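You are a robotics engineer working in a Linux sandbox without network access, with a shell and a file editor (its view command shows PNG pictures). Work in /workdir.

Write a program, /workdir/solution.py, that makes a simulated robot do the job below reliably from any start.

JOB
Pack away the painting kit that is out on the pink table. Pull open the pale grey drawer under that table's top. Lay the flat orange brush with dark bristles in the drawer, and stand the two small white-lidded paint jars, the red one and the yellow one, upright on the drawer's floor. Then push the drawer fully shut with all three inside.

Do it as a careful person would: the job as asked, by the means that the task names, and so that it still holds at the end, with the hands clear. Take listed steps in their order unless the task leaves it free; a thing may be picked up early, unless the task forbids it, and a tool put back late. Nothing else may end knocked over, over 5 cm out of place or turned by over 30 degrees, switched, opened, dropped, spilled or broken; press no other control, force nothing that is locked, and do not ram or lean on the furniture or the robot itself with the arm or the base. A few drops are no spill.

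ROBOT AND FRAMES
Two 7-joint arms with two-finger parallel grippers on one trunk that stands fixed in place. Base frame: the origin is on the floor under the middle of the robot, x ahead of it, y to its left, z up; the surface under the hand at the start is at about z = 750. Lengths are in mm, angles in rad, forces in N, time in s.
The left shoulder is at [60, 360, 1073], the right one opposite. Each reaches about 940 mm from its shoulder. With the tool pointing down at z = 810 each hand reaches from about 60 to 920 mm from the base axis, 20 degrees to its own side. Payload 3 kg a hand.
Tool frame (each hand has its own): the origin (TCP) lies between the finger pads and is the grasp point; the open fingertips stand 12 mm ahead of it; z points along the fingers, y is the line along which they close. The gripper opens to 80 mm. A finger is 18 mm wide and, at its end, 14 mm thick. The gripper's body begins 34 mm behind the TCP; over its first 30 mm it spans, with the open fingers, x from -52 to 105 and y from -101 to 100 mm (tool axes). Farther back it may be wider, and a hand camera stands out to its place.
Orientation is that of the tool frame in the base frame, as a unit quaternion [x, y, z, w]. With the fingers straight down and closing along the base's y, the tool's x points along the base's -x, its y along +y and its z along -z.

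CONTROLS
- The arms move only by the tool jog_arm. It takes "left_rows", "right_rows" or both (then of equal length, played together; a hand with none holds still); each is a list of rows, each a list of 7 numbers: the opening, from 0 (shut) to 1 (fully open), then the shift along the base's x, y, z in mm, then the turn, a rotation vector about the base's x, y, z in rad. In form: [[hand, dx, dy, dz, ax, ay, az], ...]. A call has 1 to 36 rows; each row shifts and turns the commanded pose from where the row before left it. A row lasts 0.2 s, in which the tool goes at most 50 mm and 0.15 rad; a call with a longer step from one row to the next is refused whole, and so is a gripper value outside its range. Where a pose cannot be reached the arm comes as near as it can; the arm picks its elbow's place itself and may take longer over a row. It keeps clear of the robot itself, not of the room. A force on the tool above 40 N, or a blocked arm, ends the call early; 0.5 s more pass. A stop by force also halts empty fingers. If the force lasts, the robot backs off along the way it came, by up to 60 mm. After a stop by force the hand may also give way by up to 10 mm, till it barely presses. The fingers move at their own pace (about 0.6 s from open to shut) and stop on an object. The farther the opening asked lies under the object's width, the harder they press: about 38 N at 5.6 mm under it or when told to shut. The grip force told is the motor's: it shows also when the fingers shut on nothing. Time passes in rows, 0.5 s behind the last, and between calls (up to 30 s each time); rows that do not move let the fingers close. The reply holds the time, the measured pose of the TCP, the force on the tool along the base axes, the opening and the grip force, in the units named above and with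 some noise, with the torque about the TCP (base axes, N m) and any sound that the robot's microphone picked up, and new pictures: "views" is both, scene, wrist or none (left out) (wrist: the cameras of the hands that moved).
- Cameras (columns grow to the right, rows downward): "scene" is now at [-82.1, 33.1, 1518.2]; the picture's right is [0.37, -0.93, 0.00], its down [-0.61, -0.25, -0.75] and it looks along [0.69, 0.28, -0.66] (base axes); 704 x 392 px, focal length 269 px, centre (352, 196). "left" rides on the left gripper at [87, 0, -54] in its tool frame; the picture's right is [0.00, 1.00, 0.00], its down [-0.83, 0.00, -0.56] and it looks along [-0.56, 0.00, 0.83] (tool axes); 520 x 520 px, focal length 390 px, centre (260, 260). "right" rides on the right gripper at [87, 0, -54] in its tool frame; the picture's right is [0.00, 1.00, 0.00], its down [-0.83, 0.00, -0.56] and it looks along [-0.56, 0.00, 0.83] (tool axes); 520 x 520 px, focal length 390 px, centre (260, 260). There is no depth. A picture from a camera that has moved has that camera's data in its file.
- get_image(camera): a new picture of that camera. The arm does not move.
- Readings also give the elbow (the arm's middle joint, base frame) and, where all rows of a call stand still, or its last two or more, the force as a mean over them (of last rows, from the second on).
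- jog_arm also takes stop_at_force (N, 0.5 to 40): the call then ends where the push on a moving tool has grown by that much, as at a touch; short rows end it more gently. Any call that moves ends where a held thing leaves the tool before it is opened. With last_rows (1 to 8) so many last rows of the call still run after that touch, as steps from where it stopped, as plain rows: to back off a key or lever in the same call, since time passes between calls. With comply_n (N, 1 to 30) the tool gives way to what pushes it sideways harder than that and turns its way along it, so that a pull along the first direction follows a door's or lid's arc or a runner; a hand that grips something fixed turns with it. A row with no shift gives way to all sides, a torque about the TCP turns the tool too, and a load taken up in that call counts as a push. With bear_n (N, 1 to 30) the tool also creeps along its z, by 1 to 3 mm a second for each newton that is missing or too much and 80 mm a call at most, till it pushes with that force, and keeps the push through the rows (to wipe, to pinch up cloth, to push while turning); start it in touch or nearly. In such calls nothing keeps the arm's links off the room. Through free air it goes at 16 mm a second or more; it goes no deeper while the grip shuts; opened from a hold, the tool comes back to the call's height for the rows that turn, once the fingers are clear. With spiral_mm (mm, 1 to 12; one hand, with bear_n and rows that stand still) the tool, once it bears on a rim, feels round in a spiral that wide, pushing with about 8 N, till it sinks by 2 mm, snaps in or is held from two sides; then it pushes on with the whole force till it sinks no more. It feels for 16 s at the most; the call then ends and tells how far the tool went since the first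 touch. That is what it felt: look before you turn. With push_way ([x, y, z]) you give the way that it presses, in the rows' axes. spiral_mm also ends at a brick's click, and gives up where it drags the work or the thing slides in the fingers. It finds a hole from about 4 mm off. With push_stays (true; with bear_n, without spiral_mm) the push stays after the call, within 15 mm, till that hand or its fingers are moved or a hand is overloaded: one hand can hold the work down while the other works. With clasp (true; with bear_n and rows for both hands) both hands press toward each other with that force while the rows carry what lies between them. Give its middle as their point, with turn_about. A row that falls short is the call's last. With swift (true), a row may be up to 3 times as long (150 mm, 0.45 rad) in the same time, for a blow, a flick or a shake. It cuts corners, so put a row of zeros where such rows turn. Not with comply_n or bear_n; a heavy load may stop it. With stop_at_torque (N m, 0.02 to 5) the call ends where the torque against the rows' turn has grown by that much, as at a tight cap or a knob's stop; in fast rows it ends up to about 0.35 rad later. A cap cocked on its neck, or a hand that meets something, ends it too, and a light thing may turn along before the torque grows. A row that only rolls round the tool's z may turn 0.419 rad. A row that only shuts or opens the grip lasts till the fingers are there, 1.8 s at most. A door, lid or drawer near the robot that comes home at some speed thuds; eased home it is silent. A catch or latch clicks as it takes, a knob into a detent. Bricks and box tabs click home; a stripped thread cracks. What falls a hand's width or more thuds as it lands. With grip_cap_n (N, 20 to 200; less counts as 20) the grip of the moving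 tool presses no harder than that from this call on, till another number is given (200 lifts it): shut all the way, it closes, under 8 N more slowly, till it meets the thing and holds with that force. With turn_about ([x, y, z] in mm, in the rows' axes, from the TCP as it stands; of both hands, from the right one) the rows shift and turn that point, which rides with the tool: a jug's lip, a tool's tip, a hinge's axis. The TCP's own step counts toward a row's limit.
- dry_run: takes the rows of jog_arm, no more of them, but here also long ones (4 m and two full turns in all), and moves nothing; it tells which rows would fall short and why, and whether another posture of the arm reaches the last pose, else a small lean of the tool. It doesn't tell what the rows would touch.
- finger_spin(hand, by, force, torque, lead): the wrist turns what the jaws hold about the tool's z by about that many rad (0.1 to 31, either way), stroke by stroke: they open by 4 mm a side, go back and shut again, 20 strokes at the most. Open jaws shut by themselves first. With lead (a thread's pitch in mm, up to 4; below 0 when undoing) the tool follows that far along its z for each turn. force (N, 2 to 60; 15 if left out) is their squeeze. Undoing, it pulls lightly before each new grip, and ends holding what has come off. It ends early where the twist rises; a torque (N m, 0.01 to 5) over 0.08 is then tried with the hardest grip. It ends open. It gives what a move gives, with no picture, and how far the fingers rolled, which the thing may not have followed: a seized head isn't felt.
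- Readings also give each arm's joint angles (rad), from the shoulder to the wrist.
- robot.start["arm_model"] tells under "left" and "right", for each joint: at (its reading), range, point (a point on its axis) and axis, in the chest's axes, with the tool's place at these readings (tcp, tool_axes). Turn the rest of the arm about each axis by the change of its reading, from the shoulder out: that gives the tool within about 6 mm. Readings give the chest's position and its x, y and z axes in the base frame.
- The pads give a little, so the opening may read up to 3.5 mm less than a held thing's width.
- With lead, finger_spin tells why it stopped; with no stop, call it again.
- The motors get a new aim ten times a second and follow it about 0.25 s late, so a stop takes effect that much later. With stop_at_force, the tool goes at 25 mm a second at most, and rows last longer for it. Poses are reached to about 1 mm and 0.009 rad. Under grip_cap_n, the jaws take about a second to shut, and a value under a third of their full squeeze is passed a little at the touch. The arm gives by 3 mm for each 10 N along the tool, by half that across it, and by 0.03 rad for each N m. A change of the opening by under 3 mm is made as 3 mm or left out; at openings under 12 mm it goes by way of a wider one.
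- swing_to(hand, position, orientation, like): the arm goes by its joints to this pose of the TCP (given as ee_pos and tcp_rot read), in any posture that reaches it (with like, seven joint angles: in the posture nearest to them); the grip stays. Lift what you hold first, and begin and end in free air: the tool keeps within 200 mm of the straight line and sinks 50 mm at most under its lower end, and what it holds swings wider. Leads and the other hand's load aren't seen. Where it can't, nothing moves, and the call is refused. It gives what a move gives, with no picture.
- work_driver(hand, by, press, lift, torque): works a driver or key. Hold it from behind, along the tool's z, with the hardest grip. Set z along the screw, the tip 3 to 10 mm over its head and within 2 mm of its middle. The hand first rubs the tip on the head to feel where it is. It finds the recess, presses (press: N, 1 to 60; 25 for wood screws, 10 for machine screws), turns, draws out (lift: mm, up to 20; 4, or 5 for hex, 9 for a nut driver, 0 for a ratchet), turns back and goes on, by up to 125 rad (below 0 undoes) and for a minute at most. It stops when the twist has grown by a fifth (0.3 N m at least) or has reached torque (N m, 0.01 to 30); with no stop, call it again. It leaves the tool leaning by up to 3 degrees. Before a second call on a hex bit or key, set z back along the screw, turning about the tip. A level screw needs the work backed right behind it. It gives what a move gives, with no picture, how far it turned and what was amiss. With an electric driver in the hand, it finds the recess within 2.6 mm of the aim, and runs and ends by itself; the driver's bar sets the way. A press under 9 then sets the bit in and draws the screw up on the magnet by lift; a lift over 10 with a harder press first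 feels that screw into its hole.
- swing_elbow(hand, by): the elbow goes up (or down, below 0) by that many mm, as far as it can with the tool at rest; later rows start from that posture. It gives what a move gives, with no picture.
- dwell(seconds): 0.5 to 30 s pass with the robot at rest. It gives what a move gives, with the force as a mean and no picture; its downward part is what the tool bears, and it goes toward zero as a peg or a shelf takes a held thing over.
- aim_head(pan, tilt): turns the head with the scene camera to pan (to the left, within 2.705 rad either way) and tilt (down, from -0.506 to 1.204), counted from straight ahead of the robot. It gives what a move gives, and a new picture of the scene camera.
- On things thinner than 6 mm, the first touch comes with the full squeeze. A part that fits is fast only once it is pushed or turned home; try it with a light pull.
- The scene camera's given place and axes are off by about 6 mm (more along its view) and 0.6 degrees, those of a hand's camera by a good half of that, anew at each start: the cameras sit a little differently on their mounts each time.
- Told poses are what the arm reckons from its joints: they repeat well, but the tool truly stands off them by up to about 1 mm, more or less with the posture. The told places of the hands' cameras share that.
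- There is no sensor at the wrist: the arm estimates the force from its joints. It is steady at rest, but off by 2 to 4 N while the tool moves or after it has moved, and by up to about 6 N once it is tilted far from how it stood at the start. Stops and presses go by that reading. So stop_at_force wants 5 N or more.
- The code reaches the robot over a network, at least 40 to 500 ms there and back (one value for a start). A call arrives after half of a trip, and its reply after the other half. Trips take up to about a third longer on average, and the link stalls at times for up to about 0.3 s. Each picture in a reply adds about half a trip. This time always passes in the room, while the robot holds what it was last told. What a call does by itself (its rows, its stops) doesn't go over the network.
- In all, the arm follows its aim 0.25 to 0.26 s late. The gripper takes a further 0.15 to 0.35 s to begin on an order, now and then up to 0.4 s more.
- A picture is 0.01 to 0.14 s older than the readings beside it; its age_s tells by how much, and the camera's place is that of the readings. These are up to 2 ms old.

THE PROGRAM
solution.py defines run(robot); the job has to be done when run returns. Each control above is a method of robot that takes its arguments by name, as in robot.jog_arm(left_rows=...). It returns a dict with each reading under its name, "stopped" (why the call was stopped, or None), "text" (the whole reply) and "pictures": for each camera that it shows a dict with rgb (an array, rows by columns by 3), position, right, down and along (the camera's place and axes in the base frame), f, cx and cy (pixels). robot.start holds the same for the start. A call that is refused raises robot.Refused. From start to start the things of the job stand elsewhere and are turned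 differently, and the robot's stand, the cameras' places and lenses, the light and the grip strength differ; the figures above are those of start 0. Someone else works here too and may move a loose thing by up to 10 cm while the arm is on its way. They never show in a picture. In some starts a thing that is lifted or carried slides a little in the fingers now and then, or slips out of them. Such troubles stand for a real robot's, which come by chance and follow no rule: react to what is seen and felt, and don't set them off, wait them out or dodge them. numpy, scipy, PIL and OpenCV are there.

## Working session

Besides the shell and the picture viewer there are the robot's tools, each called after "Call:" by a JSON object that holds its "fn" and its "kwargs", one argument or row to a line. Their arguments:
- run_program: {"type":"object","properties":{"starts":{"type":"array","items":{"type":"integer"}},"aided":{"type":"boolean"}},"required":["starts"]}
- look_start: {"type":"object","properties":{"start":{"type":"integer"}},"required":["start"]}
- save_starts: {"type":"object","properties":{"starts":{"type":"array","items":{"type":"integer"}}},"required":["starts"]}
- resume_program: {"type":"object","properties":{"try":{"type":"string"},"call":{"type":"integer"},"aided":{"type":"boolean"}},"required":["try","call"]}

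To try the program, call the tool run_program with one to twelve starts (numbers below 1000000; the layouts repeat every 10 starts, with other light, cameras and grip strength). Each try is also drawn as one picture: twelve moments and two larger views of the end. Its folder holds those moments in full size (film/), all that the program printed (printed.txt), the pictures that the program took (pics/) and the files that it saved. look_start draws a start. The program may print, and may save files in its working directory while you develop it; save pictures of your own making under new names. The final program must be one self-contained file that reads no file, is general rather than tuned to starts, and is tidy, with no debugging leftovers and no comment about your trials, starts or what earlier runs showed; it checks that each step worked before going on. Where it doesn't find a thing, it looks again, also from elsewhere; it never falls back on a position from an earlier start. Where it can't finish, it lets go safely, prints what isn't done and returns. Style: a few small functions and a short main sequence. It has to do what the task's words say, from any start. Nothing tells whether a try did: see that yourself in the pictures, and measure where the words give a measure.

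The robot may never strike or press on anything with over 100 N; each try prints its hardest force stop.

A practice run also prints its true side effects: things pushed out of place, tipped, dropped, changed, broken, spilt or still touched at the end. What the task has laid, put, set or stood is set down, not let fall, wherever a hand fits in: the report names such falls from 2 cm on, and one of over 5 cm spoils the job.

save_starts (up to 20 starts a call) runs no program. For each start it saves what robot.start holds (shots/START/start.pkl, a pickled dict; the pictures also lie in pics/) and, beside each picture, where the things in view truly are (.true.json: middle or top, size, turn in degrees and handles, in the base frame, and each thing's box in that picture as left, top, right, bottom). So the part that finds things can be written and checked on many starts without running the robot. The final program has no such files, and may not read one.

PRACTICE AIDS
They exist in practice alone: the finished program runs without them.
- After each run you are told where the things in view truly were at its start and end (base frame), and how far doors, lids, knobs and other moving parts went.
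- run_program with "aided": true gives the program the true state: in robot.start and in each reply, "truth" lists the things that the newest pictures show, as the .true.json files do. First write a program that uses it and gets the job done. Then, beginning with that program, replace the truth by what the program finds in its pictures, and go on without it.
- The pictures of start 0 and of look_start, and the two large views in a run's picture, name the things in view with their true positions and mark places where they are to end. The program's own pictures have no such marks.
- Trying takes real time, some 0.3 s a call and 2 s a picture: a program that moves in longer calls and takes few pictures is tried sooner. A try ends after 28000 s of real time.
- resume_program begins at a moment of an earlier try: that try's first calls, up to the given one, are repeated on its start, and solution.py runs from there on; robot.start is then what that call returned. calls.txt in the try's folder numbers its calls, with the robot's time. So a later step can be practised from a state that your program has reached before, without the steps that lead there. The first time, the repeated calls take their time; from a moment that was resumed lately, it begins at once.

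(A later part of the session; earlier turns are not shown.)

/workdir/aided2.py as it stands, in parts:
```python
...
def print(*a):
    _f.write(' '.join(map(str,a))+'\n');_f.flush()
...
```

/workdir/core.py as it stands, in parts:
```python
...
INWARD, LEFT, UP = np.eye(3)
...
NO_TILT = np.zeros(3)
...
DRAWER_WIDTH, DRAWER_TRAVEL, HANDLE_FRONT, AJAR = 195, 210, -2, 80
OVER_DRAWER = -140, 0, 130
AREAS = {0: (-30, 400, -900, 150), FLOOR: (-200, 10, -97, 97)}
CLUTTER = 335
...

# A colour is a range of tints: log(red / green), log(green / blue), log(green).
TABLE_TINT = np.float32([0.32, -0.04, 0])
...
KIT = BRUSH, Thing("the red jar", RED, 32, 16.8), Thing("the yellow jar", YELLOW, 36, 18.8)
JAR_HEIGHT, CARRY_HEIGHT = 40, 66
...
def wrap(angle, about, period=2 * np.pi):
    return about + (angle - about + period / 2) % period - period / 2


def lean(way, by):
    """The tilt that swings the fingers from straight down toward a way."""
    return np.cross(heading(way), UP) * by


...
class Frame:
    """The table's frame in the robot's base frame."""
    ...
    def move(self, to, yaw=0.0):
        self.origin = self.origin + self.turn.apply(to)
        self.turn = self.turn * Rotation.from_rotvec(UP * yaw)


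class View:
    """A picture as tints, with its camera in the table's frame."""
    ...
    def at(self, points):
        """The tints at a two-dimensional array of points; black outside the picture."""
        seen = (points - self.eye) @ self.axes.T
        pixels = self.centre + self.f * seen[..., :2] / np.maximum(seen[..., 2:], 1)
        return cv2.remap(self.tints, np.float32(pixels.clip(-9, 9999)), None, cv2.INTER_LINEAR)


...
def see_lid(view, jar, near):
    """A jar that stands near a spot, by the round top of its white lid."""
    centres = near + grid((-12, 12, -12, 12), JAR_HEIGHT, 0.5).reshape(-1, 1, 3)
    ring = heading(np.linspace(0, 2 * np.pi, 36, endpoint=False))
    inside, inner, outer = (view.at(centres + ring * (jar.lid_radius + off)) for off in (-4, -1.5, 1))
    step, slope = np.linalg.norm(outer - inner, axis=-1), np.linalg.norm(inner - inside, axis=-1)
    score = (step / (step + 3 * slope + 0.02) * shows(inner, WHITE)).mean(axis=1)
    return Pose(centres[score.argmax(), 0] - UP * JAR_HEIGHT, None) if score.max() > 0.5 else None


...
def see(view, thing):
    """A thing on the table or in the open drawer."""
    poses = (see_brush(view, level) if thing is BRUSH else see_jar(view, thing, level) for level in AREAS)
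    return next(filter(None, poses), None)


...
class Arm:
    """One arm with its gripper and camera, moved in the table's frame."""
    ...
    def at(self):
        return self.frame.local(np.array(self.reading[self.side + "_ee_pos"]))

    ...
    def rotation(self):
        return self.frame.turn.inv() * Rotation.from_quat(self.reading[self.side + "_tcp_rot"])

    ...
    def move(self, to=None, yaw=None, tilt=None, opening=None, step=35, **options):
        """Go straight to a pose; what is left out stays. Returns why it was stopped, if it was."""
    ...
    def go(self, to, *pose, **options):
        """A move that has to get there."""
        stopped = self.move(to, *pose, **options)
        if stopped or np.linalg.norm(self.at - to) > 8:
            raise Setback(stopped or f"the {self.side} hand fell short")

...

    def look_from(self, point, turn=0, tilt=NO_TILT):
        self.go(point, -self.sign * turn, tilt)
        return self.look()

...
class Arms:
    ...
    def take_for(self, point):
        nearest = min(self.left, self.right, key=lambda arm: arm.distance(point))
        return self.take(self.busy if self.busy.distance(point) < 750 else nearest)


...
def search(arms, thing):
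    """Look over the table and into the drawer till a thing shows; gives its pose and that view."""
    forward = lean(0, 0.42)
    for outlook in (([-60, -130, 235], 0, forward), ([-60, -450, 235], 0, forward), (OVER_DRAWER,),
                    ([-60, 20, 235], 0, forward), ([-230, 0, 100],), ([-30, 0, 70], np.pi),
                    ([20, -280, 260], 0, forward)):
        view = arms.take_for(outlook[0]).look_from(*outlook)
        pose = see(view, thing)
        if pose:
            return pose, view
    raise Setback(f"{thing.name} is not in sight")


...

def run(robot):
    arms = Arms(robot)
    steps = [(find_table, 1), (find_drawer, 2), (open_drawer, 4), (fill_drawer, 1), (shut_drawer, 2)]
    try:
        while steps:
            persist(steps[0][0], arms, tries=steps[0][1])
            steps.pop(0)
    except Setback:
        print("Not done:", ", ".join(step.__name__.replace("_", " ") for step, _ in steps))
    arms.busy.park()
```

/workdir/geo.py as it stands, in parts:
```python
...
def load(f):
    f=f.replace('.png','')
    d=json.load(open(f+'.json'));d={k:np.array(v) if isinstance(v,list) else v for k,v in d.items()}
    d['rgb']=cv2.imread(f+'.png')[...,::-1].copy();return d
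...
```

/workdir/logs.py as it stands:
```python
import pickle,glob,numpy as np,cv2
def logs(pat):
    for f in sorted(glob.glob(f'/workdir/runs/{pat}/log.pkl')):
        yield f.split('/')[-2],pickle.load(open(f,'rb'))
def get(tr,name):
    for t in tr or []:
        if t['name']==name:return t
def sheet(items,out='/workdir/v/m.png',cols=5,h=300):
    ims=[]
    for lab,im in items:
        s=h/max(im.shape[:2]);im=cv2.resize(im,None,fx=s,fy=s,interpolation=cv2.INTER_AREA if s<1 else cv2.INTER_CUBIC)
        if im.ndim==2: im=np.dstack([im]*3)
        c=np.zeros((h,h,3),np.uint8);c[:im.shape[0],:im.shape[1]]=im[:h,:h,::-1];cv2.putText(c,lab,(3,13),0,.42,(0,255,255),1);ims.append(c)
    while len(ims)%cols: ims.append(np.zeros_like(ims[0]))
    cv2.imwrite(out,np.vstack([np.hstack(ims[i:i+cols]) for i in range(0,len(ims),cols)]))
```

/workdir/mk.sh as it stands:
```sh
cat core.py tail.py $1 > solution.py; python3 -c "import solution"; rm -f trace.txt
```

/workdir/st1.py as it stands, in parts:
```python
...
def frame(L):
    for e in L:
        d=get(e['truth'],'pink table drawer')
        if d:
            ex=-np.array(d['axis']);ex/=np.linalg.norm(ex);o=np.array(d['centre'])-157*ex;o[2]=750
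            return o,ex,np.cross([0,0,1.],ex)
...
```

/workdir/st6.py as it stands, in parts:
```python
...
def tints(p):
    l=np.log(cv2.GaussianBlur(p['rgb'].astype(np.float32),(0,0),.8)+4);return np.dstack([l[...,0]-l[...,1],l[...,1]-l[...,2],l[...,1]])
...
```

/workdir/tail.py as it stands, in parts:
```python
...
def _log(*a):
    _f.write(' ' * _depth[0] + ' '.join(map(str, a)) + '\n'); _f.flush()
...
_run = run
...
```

```bash
cd /workdir && grep -n "=see \|see_lid" runs/011_start0/trace.txt | head -24 | cut -c1-150; grep -n -A8 ">pack (. red" runs/011_start2/trace.txt | head -12| cut -c1-230; ls runs/011_start0/pics/*.png | sed -n 12,22p
```

```text
45:  =see (. ora) P([ 151.2 -116.8    0. ] -1.1)
52:  =see (. ora) P([ 155.  -116.2    0. ] -1.08)
71:   =see_lid (. red [ 263. -254.    0.]) None
72:   =see_lid (. red [ 244.3 -394.6    0. ]) None
73:   =see_lid (. red [ 275.5 -404.3    0. ]) None
74:  =see (. red) None
78:   =see_lid (. red [ 257.9 -252.6    0. ]) None
79:   =see_lid (. red [ 239.7 -382.4    0. ]) None
80:   =see_lid (. red [ 270.4 -379.6    0. ]) None
81:  =see (. red) None
83:  =see (. red) None
85:   =see_lid (. red [ 252.5 -249.2    0. ]) None
86:  =see (. red) None
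88:  =see (. red) None
90:  =see (. red) None
92:   =see_lid (. red [ 257.8 -251.6    0. ]) None
93:   =see_lid (. red [ 239.3 -387.9    0. ]) None
94:   =see_lid (. red [ 264.8 -390.6    0. ]) None
95:  =see (. red) None
102:   =see_lid (. red [ 254.5 -250.5    0. ]) None
103:   =see_lid (. red [ 234.1 -388.1    0. ]) None
104:   =see_lid (. red [ 264.6 -397.4    0. ]) None
105:  =see (. red) None
107:   =see_lid (. red [ 259.1 -252.5    0. ]) None
65:>pack (. red {ora:P([-101.5   -0.5  -87. ] -2.36)})
66- >search (. red)
67-  t=83.7 r at=[ -60.  -129.9  235.1] err=[-0.   0.1  0.1] F=[-1.0, -1.2, -0.9] w=37.7 q=[0.58, -0.46, -0.32, 2.8, -0.8, 0.73, 1.66]  
68-   =see_lid (. red [ 256.8 -256.3    0. ]) None
69-   =see_lid (. red [ 237.2 -396.4    0. ]) None
70-  =see (. red) None
71-  t=85.8 r at=[ -60.5 -241.9  234.7] err=[ -0.5 208.1  -0.3] F=[0.1, -1.3, 0.7] w=37.7 q=[0.85, -1.15, -0.82, 3.03, -1.23, 1.25, 1.69]  ["right hand out of reach, approached as far as the arm can: row 4 (row 4: the arm would me
72- !search the right hand fell short
73-!pack the right hand fell short
--
75:>pack (. red {ora:P([-101.5   -0.5  -87. ] -2.36)})
76- >search (. red)
runs/011_start0/pics/045_left.png
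runs/011_start0/pics/048_left.png
runs/011_start0/pics/064_left.png
runs/011_start0/pics/067_left.png
runs/011_start0/pics/071_right.png
runs/011_start0/pics/073_right.png
runs/011_start0/pics/076_right.png
runs/011_start0/pics/078_right.png
runs/011_start0/pics/081_right.png
runs/011_start0/pics/084_right.png
runs/011_start0/pics/087_right.png
```

```bash
cd /workdir && python3 - <<'E'
s=open('core.py').read()
s=s.replace('''    inside, inner, outer = (view.at(centres + ring * (jar.lid_radius + off)) for off in (-4, -1.5, 1))
''','''    sight = view.eye - near - UP * JAR_HEIGHT
    blur = np.clip(sight @ sight / sight[2] / view.f / 0.8, 1, 3.5)
    inside, inner, outer = (view.at(centres + ring * (jar.lid_radius + off * blur)) for off in (-4, -1.5, 1))
''')
a=s.index("    forward = lean(0, 0.42)");b=s.index("        pose = see(view, thing)\n        if pose:\n            return pose, view")
s=s[:a]+'''    for point, yaw, by in OUTLOOKS:
        arm = arms.take_for(point)
        view = arm.look_from(point, wrap(yaw, -0.8 * arm.sign), by)
'''+s[b:]
s=s.replace('''    def look_from(self, point, turn=0, tilt=NO_TILT):
        self.go(point, -self.sign * turn, tilt)
''','''    def look_from(self, point, yaw=0, raised=0):
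        self.go(point, yaw, lean(yaw, raised))
''')
s=s.replace("arm.look_from(point, wrap(yaw, -0.8 * arm.sign), by)","arm.look_from(point, wrap(yaw, -0.8 * arm.sign), raised)").replace("for point, yaw, by in OUTLOOKS","for point, yaw, raised in OUTLOOKS")
s=s.replace("OVER_DRAWER = -140, 0, 130\n","")
s=s.replace("# A colour is a range","""# Where the hand looks from: its place, its yaw, and how far it raises the camera's gaze.
OVER_DRAWER, OVER_TABLE = (-140, 0, 130), (-60, -130, 235)
OUTLOOKS = [(OVER_TABLE, 0, 0.42), (OVER_TABLE, -0.7, 0.42), (OVER_TABLE, 0.5, 0.42), (OVER_DRAWER, 0, 0),
            ((-210, 0, 100), 0, 0), ((-30, 0, 70), np.pi, 0), ((40, -260, 235), 0, 0.3), ((20, 0, 235), -0.5, 0.3)]

# A colour is a range""")
open('core.py','w').write(s)
s=open('tail.py').read()
s=s.replace("def run(robot):\n    _run(robot)\n","""_views = []
_pic = Arm.picture
def _pc(s):
    v = _pic(s); _views.append((s.side, v.eye + (0 if s.camera_shift is None else s.rotation.apply(s.camera_shift)), v.axes, s.colour_cast, s.frame.origin, s.frame.turn.as_rotvec()[2])); _log('pic', len(_views) - 1); return v
Arm.picture = _pc
def run(robot):
    try: _run(robot)
    finally: pickle.dump(_views, open('views.pkl', 'wb'))
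""")
open('tail.py','w').write(s)
E
cat > rv.py <<'E'
import glob,pickle,numpy as np,cv2,geo,core
def views(run):
    V=pickle.load(open(f'/workdir/runs/{run}/views.pkl','rb'));fs=[f for f in sorted(glob.glob(f'/workdir/runs/{run}/pics/*.png')) if 'scene' not in f and '/000_' not in f]
    assert len(V)==len(fs),(len(V),len(fs))
    def get(i):
        p=geo.load(fs[i]);v=core.View(p,core.Frame());v.eye,v.axes=V[i][1],V[i][2];v.rgb=p['rgb'];v.file=fs[i]
        if V[i][3] is not None:v.tints-=V[i][3];v.tints[350:]=0
        return v
    return get,len(V)
E
cat > st10.py <<'E'
import geo,json
from core import *
import core
from logs import sheet
np.set_printoptions(precision=1,suppress=True)
F=Frame();F.move([621.3,134.4,0],np.radians(-.44));items=[]
for f in '067_left 071_right 076_right 084_right'.split():
    p=geo.load('runs/011_start0/pics/'+f);v=View(p,F);v.tints[350:]=0;items.append((f,p['rgb']))
    print(f,v.eye,[see(v,t) for t in KIT[1:]])
sheet(items,cols=4,h=480)
E
python3 st10.py; sh mk.sh; df -h . | tail -1
```

```text
067_left [-161.1 -129.5  248.2] [Pose(at=array([ 256.6, -250.3,    0. ]), way=None), Pose(at=array([ 234.8, -101.2,    0. ]), way=None)]
071_right [-161.8 -448.6  249. ] [Pose(at=array([ 260.9, -248.6,    0. ]), way=None), None]
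076_right [-160.3   20.2  250.1] [Pose(at=array([ 255.4, -253.8,    0. ]), way=None), Pose(at=array([ 236.7, -104. ,    0. ]), way=None)]
084_right [ -79.8 -279.6  275.2] [Pose(at=array([ 259.7, -251.4,    0. ]), way=None), Pose(at=array([239.9, -98.7,   0. ]), way=None)]
/dev/vda        252G  2.2G   79G   3% /
```

View /workdir/v/m.png

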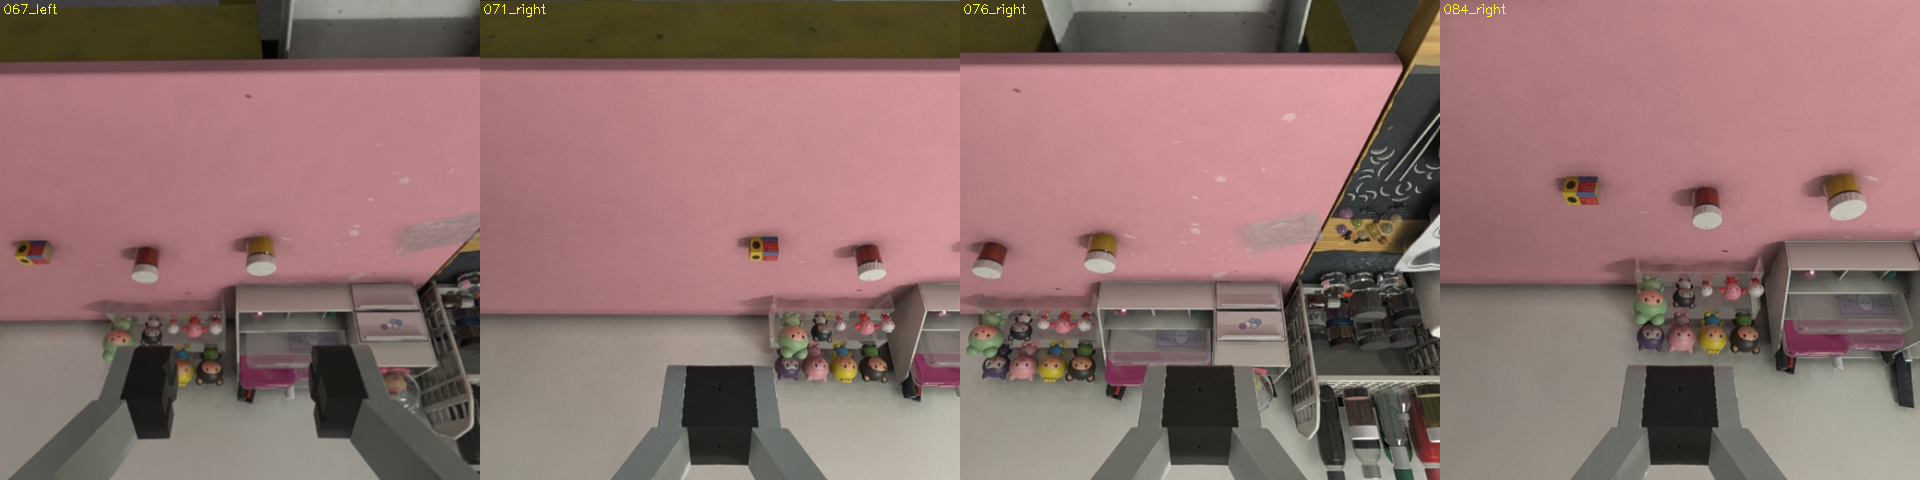

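```bash
cd /workdir && cat core.py && cat tail.py && cat mk.sh && cat rv.py
```

```text
"""Pack the brush and the two paint jars into the drawer of the pink table.

Places are in the table's frame, in mm: the origin lies on the front edge of the top, above the
middle of the drawer; x runs into the table, y to the left and z up.
"""
from collections import namedtuple

import cv2
import numpy as np
from scipy.spatial.transform import Rotation

INWARD, LEFT, UP = np.eye(3)
LEVEL = INWARD + LEFT
NO_TILT = np.zeros(3)

# The furniture. An area is (x from, x to, y from, y to).
TOP_HEIGHT, TOP_THICKNESS = 750, 17
HANDLE, RIM, FLOOR = -38, -32, -87
DRAWER_WIDTH, DRAWER_TRAVEL, HANDLE_FRONT, AJAR = 195, 210, -2, 80
AREAS = {0: (-30, 400, -900, 150), FLOOR: (-200, 10, -97, 97)}
CLUTTER = 335

# The hand: the corners of the shut pads in the tool's frame, and the reach with fingers down.
PAD_TIP, PAD_HEEL = np.array([8.0, 0.0, 9.6]), np.array([-8.0, 0.0, -6.4])
REACH = 795
FINGER_ROWS = slice(350, None)

# Where the hand looks from: its place, its yaw, and how far it raises the camera's gaze.
OVER_DRAWER, OVER_TABLE = (-140, 0, 130), (-60, -130, 235)
OUTLOOKS = [(OVER_TABLE, 0, 0.42), (OVER_TABLE, -0.7, 0.42), (OVER_TABLE, 0.5, 0.42), (OVER_DRAWER, 0, 0),
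            ((-210, 0, 100), 0, 0), ((-30, 0, 70), np.pi, 0), ((40, -260, 235), 0, 0.3), ((20, 0, 235), -0.5, 0.3)]

# A colour is a range of tints: log(red / green), log(green / blue), log(green).
TABLE_TINT = np.float32([0.32, -0.04, 0])
PINK = (0.17, -0.22, 3.9), (0.5, 0.14, 6)
WHITE = (-0.16, -0.1, 4.3), (0.16, 0.2, 6)
ORANGE = (0.47, 0.3, 3), (1.3, 2, 6)
RED = (0.54, -0.3, 2.5), (2, 0.3, 6)
YELLOW = (0.1, 0.45, 3), (0.46, 2, 6)

Thing = namedtuple("Thing", "name colour width lid_radius")
BRUSH = Thing("the orange brush", ORANGE, 16, None)
KIT = BRUSH, Thing("the red jar", RED, 32, 16.8), Thing("the yellow jar", YELLOW, 36, 18.8)
JAR_HEIGHT, CARRY_HEIGHT = 40, 66

# Where a thing is: the spot under its grip, and the way to its head or lid if it lies.
Pose = namedtuple("Pose", "at way")


class Setback(Exception):
    """A step did not go as planned."""


def heading(angle):
    return np.stack([np.cos(angle), np.sin(angle), np.zeros_like(angle)], axis=-1)


def bearing(vector):
    return np.arctan2(vector[1], vector[0])


def wrap(angle, about, period=2 * np.pi):
    return about + (angle - about + period / 2) % period - period / 2


def lean(way, by):
    """The tilt that swings the fingers from straight down toward a way."""
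    return np.cross(heading(way), UP) * by


def attitude(yaw, tilt):
    """The tool's orientation; without tilt the fingers point down and the camera faces the yaw."""
    return Rotation.from_rotvec(tilt) * Rotation.from_rotvec(UP * yaw) * Rotation.from_quat([0, 1, 0, 0])


def grid(area, z, step=1.0):
    x, y = np.mgrid[area[0]:area[1] + step / 2:step, area[2]:area[3] + step / 2:step]
    return np.dstack([x, y, np.full_like(x, z)])


def shows(tints, colour):
    return np.all((tints > colour[0]) & (tints < colour[1]), axis=-1)


def blobs(mask, smallest, speck=5):
    """The patches of a mask without its specks, the largest first."""
    mask = cv2.morphologyEx(np.uint8(mask), cv2.MORPH_OPEN, np.ones((speck, speck), np.uint8))
    _, labels, stats, _ = cv2.connectedComponentsWithStats(mask)
    sizes = stats[1:, cv2.CC_STAT_AREA]
    return [labels == i + 1 for i in np.argsort(-sizes) if sizes[i] >= smallest]


class Frame:
    """The table's frame in the robot's base frame."""

    def __init__(self):
        self.origin, self.turn = UP * TOP_HEIGHT, Rotation.identity()

    def local(self, point):
        return self.turn.inv().apply(point - self.origin)

    def move(self, to, yaw=0.0):
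        self.origin = self.origin + self.turn.apply(to)
        self.turn = self.turn * Rotation.from_rotvec(UP * yaw)


class View:
    """A picture as tints, with its camera in the table's frame."""

    def __init__(self, picture, frame):
        self.eye = frame.local(np.array(picture["position"], float))
        self.axes = frame.turn.inv().apply([picture[axis] for axis in ("right", "down", "along")])
        self.f, self.centre = picture["f"], np.array([picture["cx"], picture["cy"]]) - 0.5
        r, g, b = cv2.split(np.log(cv2.GaussianBlur(np.float32(picture["rgb"]), (0, 0), 0.8) + 4))
        self.tints = cv2.merge([r - g, g - b, g])

    def rays(self, pixels):
        return np.c_[(pixels - self.centre) / self.f, np.ones(len(pixels))] @ self.axes

    def onto(self, rays, z):
        return self.eye + rays * (z - self.eye[2]) / rays[..., 2:]

    def at(self, points):
        """The tints at a two-dimensional array of points; black outside the picture."""
        seen = (points - self.eye) @ self.axes.T
        pixels = self.centre + self.f * seen[..., :2] / np.maximum(seen[..., 2:], 1)
        return cv2.remap(self.tints, np.float32(pixels.clip(-9, 9999)), None, cv2.INTER_LINEAR)


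def see_edge(view, slack):
    """The left end of the pink top's front edge as far as it shows, and the table's yaw."""
    top = np.uint8(sum(blobs(shows(view.tints, PINK), 1500), np.zeros(view.tints.shape[:2])))
    rows, columns = np.nonzero(top - cv2.erode(top, None))
    rays = view.rays(np.c_[columns, rows])
    outline = view.onto(rays[rays[:, 2] < -0.3], -TOP_THICKNESS)
    if len(outline) < 100:
        return None
    yaws = bearing(view.axes[2]) + np.linspace(-1.3, 1.3, 521)
    depths = (outline - view.eye) @ heading(yaws).T
    nearest = np.percentile(depths, 2, axis=0)
    on_edge = (abs(depths - nearest) < slack) & (nearest > 0)
    best = on_edge.sum(axis=0).argmax()
    edge = outline[on_edge[:, best]]
    if len(edge) < 80:
        return None
    middle = edge.mean(axis=0)
    yaw = wrap(bearing(np.linalg.svd(edge - middle, full_matrices=False)[2][0]) + np.pi / 2, yaws[best], np.pi)
    left = heading(yaw + np.pi / 2)
    edge = outline[abs((outline - middle) @ heading(yaw)) < 3 * slack]
    return (middle + left * ((edge - middle) @ left).max()) * [1, 1, 0], yaw


def see_pads(view):
    """The rays to the tip and the heel of the shut finger pads."""
    shade = np.exp(view.tints[330:, 180:340, 2])
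    dark, light = np.percentile(shade, [8, 60])
    for pads in blobs(shade < dark + 0.45 * (light - dark), 4000)[:1]:
        middle = int(np.nonzero(pads)[1].mean())
        strip = pads[:, max(middle - 15, 0):middle + 15]
        tip, height = np.median(strip.argmax(axis=0)), np.median(strip.sum(axis=0))
        columns = np.nonzero(pads[int(tip) + 5:int(tip) + 45])[1]
        if 0.69 < len(columns) / 40 / height < 0.78:
            return view.rays(np.array([[columns.mean(), tip], [columns.mean(), tip + height]]) + [180, 329.5])
    return None


def see_handle(view, x, y):
    """The middle of the drawer's handle, a pale bar somewhere near x and y."""
    points = grid((x - 50, x + 50, y - 200, y + 200), HANDLE + 3)
    tints = view.at(points)
    light = cv2.blur(tints[..., 2], (5, 3))
    ridge = light - np.maximum(np.roll(light, 7, axis=0), np.roll(light, -7, axis=0))
    bar = cv2.blur(np.float32(ridge.clip(0, 0.4) * shows(tints, WHITE)), (151, 3), borderType=cv2.BORDER_CONSTANT)
    row = np.nonzero(bar.max(axis=1) >= 0.8 * bar.max())[0][0]
    bar[row + 6:] = 0
    return points[bar >= 0.9 * bar.max()].mean(axis=0) if bar.max() > 0.15 else None


def see_rims(view):
    """The y of the middle between the side walls of the open drawer."""
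    points = grid((-170, -90, -120, 120), RIM)
    steps = np.gradient(np.median(view.at(points)[..., 2], axis=0))
    fit = cv2.blur(steps[:-DRAWER_WIDTH] - steps[DRAWER_WIDTH:], (1, 3))
    return points[0, fit.argmax(), 1] + DRAWER_WIDTH / 2


def see_brush(view, level):
    """The brush by its orange handle, which widens toward the bristles."""
    points = grid(AREAS[level], level + 5)
    for blob in blobs(shows(view.at(points), ORANGE), 600):
        middle = points[blob].mean(axis=0)
        axis = np.linalg.svd(points[blob] - middle, full_matrices=False)[2][0]
        along = (points[blob] - middle) @ axis
        axis = axis if -along.min() > along.max() else -axis
        at = middle + axis * (58 - abs(along).max()) - UP * 5
        if 82 < np.ptp(along) < 105 and (at[0] > 0) == (level == 0):
            return Pose(at, bearing(axis))
    return None


def see_lid(view, jar, near):
    """A jar that stands near a spot, by the round top of its white lid."""
    centres = near + grid((-12, 12, -12, 12), JAR_HEIGHT, 0.5).reshape(-1, 1, 3)
    ring = heading(np.linspace(0, 2 * np.pi, 36, endpoint=False))
    sight = view.eye - near - UP * JAR_HEIGHT
    blur = np.clip(sight @ sight / sight[2] / view.f / 0.8, 1, 3.5)
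    inside, inner, outer = (view.at(centres + ring * (jar.lid_radius + off * blur)) for off in (-4, -1.5, 1))
    step, slope = np.linalg.norm(outer - inner, axis=-1), np.linalg.norm(inner - inside, axis=-1)
    score = (step / (step + 3 * slope + 0.02) * shows(inner, WHITE)).mean(axis=1)
    return Pose(centres[score.argmax(), 0] - UP * JAR_HEIGHT, None) if score.max() > 0.5 else None


def see_lying(view, body):
    """A jar that lies on its side, by the white lid next to its paint."""
    ways = np.linspace(-np.pi, np.pi, 72, endpoint=False)
    along, across, _ = grid((19, 25, -12, 12), 0, 2).reshape(-1, 3, 1).T[0]
    tints = view.at(body + heading(ways)[:, None] * along[:, None] + heading(ways + np.pi / 2)[:, None] * across[:, None])
    white = shows(tints, WHITE)
    best = (white * np.exp(tints[..., 2])).mean(axis=1).argmax()
    return Pose(body + heading(ways[best]) * 6 - UP * 27, ways[best]) if white[best].mean() > 0.6 else None


def see_jar(view, jar, level):
    """A jar by its paint, with its lid on top or else beside it."""
    points = grid(AREAS[level], level + 14)
    for blob in blobs(shows(view.at(points), jar.colour), 200):
        paint = points[blob].mean(axis=0)
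        pose = see_lid(view, jar, paint + heading(bearing(paint - view.eye)) * 13 - UP * 14)
        if not pose and blob.sum() > 450 and paint[0] < CLUTTER:
            pose = see_lying(view, view.onto(paint - view.eye, level + 27))
        if pose and (pose.at[0] > 0) == (level == 0):
            return pose
    return None


def see(view, thing):
    """A thing on the table or in the open drawer."""
    poses = (see_brush(view, level) if thing is BRUSH else see_jar(view, thing, level) for level in AREAS)
    return next(filter(None, poses), None)


def see_room(view, arm, near):
    """A spot on bare table, well within an arm's reach and not far from a place."""
    points = grid((0, CLUTTER, -500, 150), 0, 5)
    bare = cv2.medianBlur(np.uint8(shows(view.at(points), PINK)), 5)
    room = 5 * cv2.distanceTransform(bare, cv2.DIST_L2, 5)
    usable = (arm.distance(points) < 735) & (points[..., 0] >= 70) & (room > 45)
    if not usable.any():
        raise Setback("there is no room on the table")
    worth = room.clip(0, 110) - 0.2 * np.linalg.norm(points - near, axis=-1)
    return points[usable][worth[usable].argmax()]


class Arm:
    """One arm with its gripper and camera, moved in the table's frame."""

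    def __init__(self, robot, side, frame):
        self.robot, self.side, self.frame = robot, side, frame
        self.sign = 1 if side == "left" else -1
        self.reading, self.opening = robot.start, 80
        self.camera_shift = self.colour_cast = None

    @property
    def at(self):
        return self.frame.local(np.array(self.reading[self.side + "_ee_pos"]))

    @property
    def rotation(self):
        return self.frame.turn.inv() * Rotation.from_quat(self.reading[self.side + "_tcp_rot"])

    @property
    def width(self):
        return self.reading[self.side + "_width"]

    def outward(self, point):
        return (point - self.frame.local(np.array([60, 360 * self.sign, 0]))) * LEVEL

    def distance(self, point):
        return np.linalg.norm(self.outward(point), axis=-1)

    def posture(self):
        """The tool's yaw, counted within the wrist's range, and its tilt."""
        fingers = self.rotation.apply(UP)
        tilt = lean(bearing(fingers), np.arctan2(np.hypot(*fingers[:2]), -fingers[2]))
        yaw = bearing((Rotation.from_rotvec(-tilt) * self.rotation).apply(-INWARD))
        return wrap(yaw, bearing(self.outward(self.at)) - 0.8 * self.sign), tilt

    def move(self, to=None, yaw=None, tilt=None, opening=None, step=35, **options):
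        """Go straight to a pose; what is left out stays. Returns why it was stopped, if it was."""
        yaw_now, tilt_now = self.posture()
        yaw, tilt = yaw_now if yaw is None else yaw, tilt_now if tilt is None else tilt
        shift = np.zeros(3) if to is None else to - self.at
        self.opening = self.opening if opening is None else opening
        turn = abs(yaw - yaw_now) + np.linalg.norm(tilt - tilt_now)
        count = int(max(np.linalg.norm(shift) / step, turn / 0.14)) + 1
        path = [self.frame.turn * attitude(yaw_now + part * (yaw - yaw_now), tilt_now + part * (tilt - tilt_now))
                for part in np.linspace(0, 1, count + 1)]
        rows = [np.r_[self.opening / 80, self.frame.turn.apply(shift) / count, (b * a.inv()).as_rotvec()].tolist()
                for a, b in zip(path, path[1:])]
        for first in range(0, count, 36):
            self.reading = self.robot.jog_arm(**{self.side + "_rows": rows[first:first + 36]}, **options)
            if self.reading["stopped"]:
                break
        return self.reading["stopped"]

    def go(self, to, *pose, **options):
        """A move that has to get there."""
        stopped = self.move(to, *pose, **options)
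        if stopped or np.linalg.norm(self.at - to) > 8:
            raise Setback(stopped or f"the {self.side} hand fell short")

    def feel(self, expected, force=9):
        """Creep on to a touch at about the expected place; one that comes early is tried again."""
        beyond = expected + 8 * (expected - self.at) / np.linalg.norm(expected - self.at)
        for _ in range(4):
            before = self.at
            self.move(beyond, step=2, stop_at_force=force)
            if np.linalg.norm(self.at - beyond) < 12 or np.linalg.norm(self.at - before) < 2:
                break
        return np.linalg.norm(self.at - beyond) > 2.5

    def picture(self):
        return View(self.robot.get_image(camera=self.side)["pictures"][self.side], self.frame)

    def look(self):
        """The hand camera's corrected view, without the fingers."""
        view = self.picture()
        view.eye += self.rotation.apply(self.camera_shift)
        view.tints -= self.colour_cast
        view.tints[FINGER_ROWS] = 0
        return view

    def look_from(self, point, yaw=0, raised=0):
        self.go(point, yaw, lean(yaw, raised))
        return self.look()

    def calibrate(self):
        """Learn the camera's true place from the shut pads, and its colour cast from the table."""
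        for y in (0, -50, -100, -150):
            self.go([0, y, 90], 0, NO_TILT, 0)
            view = self.picture()
            rays, pink = see_pads(view), view.tints[shows(view.tints, PINK)]
< truncated lines 344-345 >
...  depth = np.linalg.lstsq(np.c_[rays[0], -rays[1]], self.rotation.apply(PAD_TIP - PAD_HEEL), rcond=None)[0][0]
                self.camera_shift = PAD_TIP + self.rotation.inv().apply(self.at - depth * rays[0] - view.eye)
                self.colour_cast = (np.median(pink, axis=0) - TABLE_TINT) * LEVEL
                return
        raise Setback(f"the {self.side} camera does not see its fingers")

    def let_go(self):
        """Set down what is held, open a little and rise clear."""
        if self.opening == 0 and self.width > 9:
            self.feel(self.at * LEVEL + UP * (FLOOR + 12))
        self.withdraw()

    def withdraw(self):
        tilt = self.posture()[1]
        if self.opening == 0 and self.width > 3:
            self.move(opening=self.width + 19)
        if np.linalg.norm(tilt) > 1.2:
            self.move(self.at - 22 * self.rotation.apply(UP))
            self.move(self.at + 60 * UP, tilt=tilt * 0.65)
        self.move(self.at * LEVEL + UP * max(self.at[2], 90))

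    def park(self):
        self.move(self.frame.local(np.array([400, 500 * self.sign, 1030])),
                  0.3 * self.sign - self.frame.turn.as_rotvec()[2], NO_TILT)


class Arms:
    """Both arms, of which one works while the other is parked."""

    def __init__(self, robot):
        self.robot, self.frame = robot, Frame()
        self.left, self.right = Arm(robot, "left", self.frame), Arm(robot, "right", self.frame)
        self.busy = self.right

    def take(self, arm):
        if arm is not self.busy:
            self.busy.park()
            self.busy = arm
        if arm.camera_shift is None:
            arm.calibrate()
        return arm

    def take_for(self, point):
        nearest = min(self.left, self.right, key=lambda arm: arm.distance(point))
        return self.take(self.busy if self.busy.distance(point) < 750 else nearest)


def find_table(arms):
    """Lay the frame on the table's front edge, near its left end."""
    arms.left.park()
    arms.right.park()
    for pan in (0, -0.6, 0.6, -1.2, 1.2):
        edge = see_edge(View(arms.robot.aim_head(pan=pan, tilt=0.8)["pictures"]["scene"], arms.frame), 6)
        if edge:
            arms.frame.move(*edge)
            arms.frame.move(-170 * LEFT)
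            return
    raise Setback("the pink table is not in sight")


def find_drawer(arms):
    """Go along the table's edge till the handle shows, and lay the frame exactly there."""
    for y in (0, -150, -300, 120):
        view = arms.take(arms.right).look_from([0, y, 90])
        edge, handle = see_edge(view, 2), see_handle(view, 0, y)
        if edge and handle is not None:
            end, yaw = edge
            left = heading(yaw + np.pi / 2)
            arms.frame.move(end + left * ((handle - end) @ left), yaw)
            return
    raise Setback("the drawer is not in sight")


def drawer_out(arm, *guesses):
    """How far the drawer stands out, seen from above where its handle may be."""
    for guess in guesses:
        handle = see_handle(arm.look_from([-guess, 0, 90]), -guess, 0)
        if handle is not None:
            return HANDLE_FRONT - handle[0]
    raise Setback("the drawer's handle is not in sight")


def pull_handle(arm, out):
    """Pinch the handle from the front and pull the drawer ajar."""
    bar, tilt = np.array([HANDLE_FRONT - out, 0, HANDLE]), lean(0, np.pi / 2 + 0.25)
    ahead = attitude(np.pi / 2, tilt).apply(UP)
    arm.go([-100, 0, 90], np.pi / 2, NO_TILT)
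    arm.go([-80 - out / 2, 0, 0], tilt=lean(0, 1.5))
    arm.go(bar - 30 * ahead, np.pi / 2, tilt, 20)
    arm.feel(bar - 5 * ahead)
    arm.move(opening=0)
    if not 3 < arm.width < 9:
        raise Setback("the handle is not between the fingers")
    arm.move(arm.at - (AJAR - out) * INWARD, step=10, comply_n=5)
    arm.withdraw()


def pull_front(arm, out):
    """Reach in behind the drawer's front and draw it out to its stop."""
    arm.go([32 - out, 0, 30], 0, NO_TILT, 0)
    arm.go([32 - out, 0, -30], step=8, stop_at_force=12)
    arm.go([-172, 0, -30], step=12)
    arm.feel([-186, 0, -30], 12)
    arm.go(arm.at + 10 * INWARD)
    arm.withdraw()


def open_drawer(arms):
    arm = arms.take(arms.right)
    out = drawer_out(arm, 0, AJAR, 150, DRAWER_TRAVEL)
    if out < AJAR - 12:
        pull_handle(arm, out)
        out = drawer_out(arm, AJAR, 0)
    if AJAR - 12 <= out < DRAWER_TRAVEL - 10:
        pull_front(arm, out)
        out = drawer_out(arm, DRAWER_TRAVEL, 150, AJAR)
    if out < DRAWER_TRAVEL - 10:
        raise Setback("the drawer has not come out far enough")
    arms.frame.move(LEFT * see_rims(arm.look_from(OVER_DRAWER)))


def search(arms, thing):
    """Look over the table and into the drawer till a thing shows; gives its pose and that view."""
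    for point, yaw, raised in OUTLOOKS:
        arm = arms.take_for(point)
        view = arm.look_from(point, wrap(yaw, -0.8 * arm.sign), raised)
        pose = see(view, thing)
        if pose:
            return pose, view
    raise Setback(f"{thing.name} is not in sight")


def reaching(arm, point):
    """The outward tilt that the hand needs to get to a point."""
    beyond = arm.distance(point) - REACH
    return lean(bearing(arm.outward(point)), min(0.3 + max(beyond - 35, 0) / 170, 0.75) if beyond > 0 else 0)


def grasp_for(arm, pose):
    """The hand's yaw and tilt for a thing. A tilted hand has its camera on top if it can."""
    out, tilt = bearing(arm.outward(pose.at)), reaching(arm, pose.at)
    if pose.way is not None:
        return wrap(pose.way, out - 0.4 * arm.sign, np.pi), tilt * min(1, 0.45 / (np.linalg.norm(tilt) + 1e-9))
    if pose.at[2] < -1:
        return 0, NO_TILT
    return out - np.pi * arm.sign if tilt.any() else out, tilt


def pick_up(arm, thing, pose, yaw, tilt):
    """Look at a thing once more from close by, grip it and lift it."""
    back = -attitude(yaw, tilt).apply(UP)
    height = 12 if thing is BRUSH else 19.5 if tilt.any() else 21.5
    arm.go(pose.at + UP * height + back * (100 - pose.at[2] / 2), yaw, tilt, thing.width + (20 if pose.at[2] < -1 else 30))
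    seen = see_lid(arm.look(), thing, pose.at) if pose.way is None else see(arm.look(), thing)
    if not seen or np.linalg.norm(seen.at - pose.at) > 20:
        raise Setback(f"{thing.name} is no longer where it was")
    if pose.way is not None and seen.way is not None:
        yaw = wrap(seen.way, yaw, np.pi)
    grip = seen.at + UP * height
    arm.go(grip + back * (20 if thing is BRUSH else 45), yaw, tilt)
    if thing is BRUSH:
        arm.feel(grip)
        arm.go(arm.at + UP * 1.5)
    else:
        arm.go(grip, step=8, stop_at_force=12)
    arm.move(opening=0)
    carry(arm, thing, arm.at * LEVEL + UP * CARRY_HEIGHT)


def carry(arm, thing, to, *pose):
    """Move with a thing in the hand, and make sure that it is still there."""
    arm.go(to, *pose, step=20)
    if abs(arm.width - thing.width) > 7:
        raise Setback(f"{thing.name} is not in the hand")


def set_down(arm, thing, spot, *pose):
    carry(arm, thing, spot * LEVEL + UP * CARRY_HEIGHT, *pose)
    carry(arm, thing, spot + UP * (28 if thing is BRUSH else 42))
    if not arm.feel(spot + UP * (13 if thing is BRUSH else 21)):
        raise Setback(f"{thing.name} met nothing to rest on")
    arm.withdraw()


def stand_up(arm, jar, pose, spot):
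    """Lay a fallen jar crosswise to the arm, then take it from the lid's side and tip it up."""
    yaw, tilt = grasp_for(arm, pose)
    pick_up(arm, jar, pose, yaw, tilt)
    base_way = bearing(arm.outward(spot)) - np.pi / 2 * arm.sign
    turn = wrap(base_way + np.pi - pose.way, bearing(arm.outward(spot)) - 0.8 * arm.sign - yaw)
    set_down(arm, jar, spot, yaw + turn, Rotation.from_rotvec(UP * turn).apply(tilt))
    pick_up(arm, jar, Pose(spot, base_way + np.pi), base_way, lean(base_way, 0.45))
    set_down(arm, jar, spot, None, lean(arm.posture()[0], -0.85))


def drag_nearer(arm, pose):
    """Put the shut fingers on a brush that is too far off to be gripped, and slide it nearer."""
    out = bearing(arm.outward(pose.at))
    arm.go(pose.at + UP * CARRY_HEIGHT, out - np.pi * arm.sign, reaching(arm, pose.at + 20 * heading(out)), 0)
    arm.feel(pose.at + UP * 20)
    arm.move(arm.at - heading(out) * (arm.distance(pose.at) - 750), step=8)
    arm.withdraw()


def jar_spot(packed):
    """The spot in the drawer that is farthest from the brush and leaves the other jar alone."""
    spots = grid((-152, -74, -36, 36), FLOOR, 6).reshape(-1, 3)
    room = np.zeros(len(spots))
    for pose in packed.values():
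        if pose.way is None:
            room -= 999 * (abs(spots - pose.at)[:, 0] < 55)
        else:
            room += abs((spots - pose.at) @ heading(pose.way + np.pi / 2))
    return spots[room.argmax()]


def pack(arms, thing, packed):
    """Bring a thing into the drawer; first, if need be, nearer or onto its base."""
    for _ in range(4):
        pose, view = search(arms, thing)
        if thing is BRUSH and pose.at[2] < -1:
            return pose
        arm = arms.take_for(pose.at)
        if thing is not BRUSH and pose.way is not None:
            stand_up(arm, thing, pose, see_room(view, arm, pose.at))
        elif arm.distance(pose.at) <= REACH:
            goal = Pose(np.array([-100, 0, FLOOR]), -np.pi / 4 * arm.sign) if thing is BRUSH else Pose(jar_spot(packed), None)
            pick_up(arm, thing, pose, *grasp_for(arm, pose))
            carry(arm, thing, [40, goal.at[1], CARRY_HEIGHT], goal.way or 0)
            set_down(arm, thing, goal.at)
            return goal
        elif thing is BRUSH:
            drag_nearer(arm, pose)
        else:
            spot = see_room(view, arm, pose.at)
            pick_up(arm, thing, pose, *grasp_for(arm, pose))
            set_down(arm, thing, spot)
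    raise Setback(f"{thing.name} cannot be got hold of")


def still_packed(arms, packed):
    """Those of the packed things that a look into the drawer confirms."""
    view = arms.busy.look_from(OVER_DRAWER)
    seen = {thing: see_brush(view, FLOOR) if thing is BRUSH else see_lid(view, thing, pose.at) for thing, pose in packed.items()}
    return {thing: pose for thing, pose in seen.items() if pose}


def fill_drawer(arms):
    packed = {}
    for _ in range(2 * len(KIT)):
        thing = next(thing for thing in KIT if thing not in packed)
        packed[thing] = persist(pack, arms, thing, packed)
        packed = still_packed(arms, packed)
        if len(packed) == len(KIT):
            return
    raise Setback(f"{thing.name} does not stay in its place")


def shut_drawer(arms):
    """Push the drawer home by its handle, with shut fingers."""
    arm = arms.take(arms.right)
    out = drawer_out(arm, DRAWER_TRAVEL, 150, AJAR, 0)
    for force in (12, 20, 30):
        arm.go([-38 - out, 0, 30], 0, lean(0, 0.6), 0)
        arm.go([-38 - out, 0, -40], step=15)
        arm.move([-32, 0, -40], step=10)
        arm.feel([-11, 0, -40], force)
        arm.go(arm.at - 30 * INWARD)
        arm.withdraw()
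        out = drawer_out(arm, 0, AJAR, 150)
        if out < 2:
            return
    raise Setback("the drawer does not go home")


def persist(step, arms, *arguments, tries=5):
    """Do a step; after a setback, let go and try it again."""
    for tries_left in reversed(range(tries)):
        try:
            return step(arms, *arguments)
        except (Setback, arms.robot.Refused) as setback:
            print("Setback:", setback)
            arms.busy.let_go()
            if not tries_left:
                raise Setback(setback) from None


def run(robot):
    arms = Arms(robot)
    steps = [(find_table, 1), (find_drawer, 2), (open_drawer, 4), (fill_drawer, 1), (shut_drawer, 2)]
    try:
        while steps:
            persist(steps[0][0], arms, tries=steps[0][1])
            steps.pop(0)
    except Setback:
        print("Not done:", ", ".join(step.__name__.replace("_", " ") for step, _ in steps))
    arms.busy.park()


# ---- dev tracing ----
import functools, pickle
_f = open('trace.txt', 'w'); _depth = [0]; _robot = [None]
np.set_printoptions(precision=1, suppress=True)
def _s(x):
    if isinstance(x, Thing): return x.name[4:7]
    if isinstance(x, Pose): return f'P({x.at} {x.way if x.way is None else round(float(x.way), 2)})'
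    if isinstance(x, Arm): return x.side[0].upper()
    if isinstance(x, (View, Arms, Frame)): return '.'
    if isinstance(x, dict): return '{' + ' '.join(_s(k) + ':' + _s(v) for k, v in x.items()) + '}'
    if isinstance(x, (tuple, list)): return '(' + ' '.join(map(_s, x)) + ')'
    if isinstance(x, float): return f'{x:.2f}'
    return str(x)[:60]
def _log(*a):
    _f.write(' ' * _depth[0] + ' '.join(map(str, a)) + '\n'); _f.flush()
def _wrap(name, quiet):
    fn = globals()[name]
    @functools.wraps(fn)
    def w(*a, **k):
        if not quiet: _log('>' + name, _s(a))
        _depth[0] += 1
        try: r = fn(*a, **k)
        except Setback as e:
            _depth[0] -= 1; _log('!' + name, e); raise
        _depth[0] -= 1
        if quiet or r is not None: _log('=' + name, _s(a) if quiet else '', _s(r))
        return r
    globals()[name] = w
for _n in 'see see_edge see_handle see_rims see_lid see_room drawer_out still_packed'.split(): _wrap(_n, True)
for _n in 'find_table find_drawer open_drawer pull_handle pull_front search pick_up set_down stand_up drag_nearer pack shut_drawer'.split(): _wrap(_n, False)
_move = Arm.move
def _m(s, to=None, *a, **k):
    r = _move(s, to, *a, **k); R = s.reading; h = s.side
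    _log(f"t={R['t']} {h[0]} at={s.at} err={'' if to is None else s.at - to} F={R[h + '_wrist_force']} w={s.width} q={np.round(R[h + '_joint angles'], 2).tolist()}",
         (r or '')[12:75], [l for l in R['text'].split('\n') if 'sound' in l or 'short' in l] or '')
    return r
Arm.move = _m
_run = run
_views = []
_pic = Arm.picture
def _pc(s):
    v = _pic(s); _views.append((s.side, v.eye + (0 if s.camera_shift is None else s.rotation.apply(s.camera_shift)), v.axes, s.colour_cast, s.frame.origin, s.frame.turn.as_rotvec()[2])); _log('pic', len(_views) - 1); return v
Arm.picture = _pc
def run(robot):
    try: _run(robot)
    finally: pickle.dump(_views, open('views.pkl', 'wb'))
_park = Arm.park
def _p(s):
    _park(s); _log('frame', s.frame.origin, round(np.degrees(s.frame.turn.as_rotvec()[2]), 2), 'cam', s.camera_shift, None if s.colour_cast is None else s.colour_cast * 100)
Arm.park = _p
cat core.py tail.py $1 > solution.py; python3 -c "import solution"; rm -f trace.txt
import glob,pickle,numpy as np,cv2,geo,core
def views(run):
    V=pickle.load(open(f'/workdir/runs/{run}/views.pkl','rb'));fs=[f for f in sorted(glob.glob(f'/workdir/runs/{run}/pics/*.png')) if 'scene' not in f and '/000_' not in f]
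    assert len(V)==len(fs),(len(V),len(fs))
    def get(i):
        p=geo.load(fs[i]);v=core.View(p,core.Frame());v.eye,v.axes=V[i][1],V[i][2];v.rgb=p['rgb'];v.file=fs[i]
        if V[i][3] is not None:v.tints-=V[i][3];v.tints[350:]=0
        return v
    return get,len(V)
```

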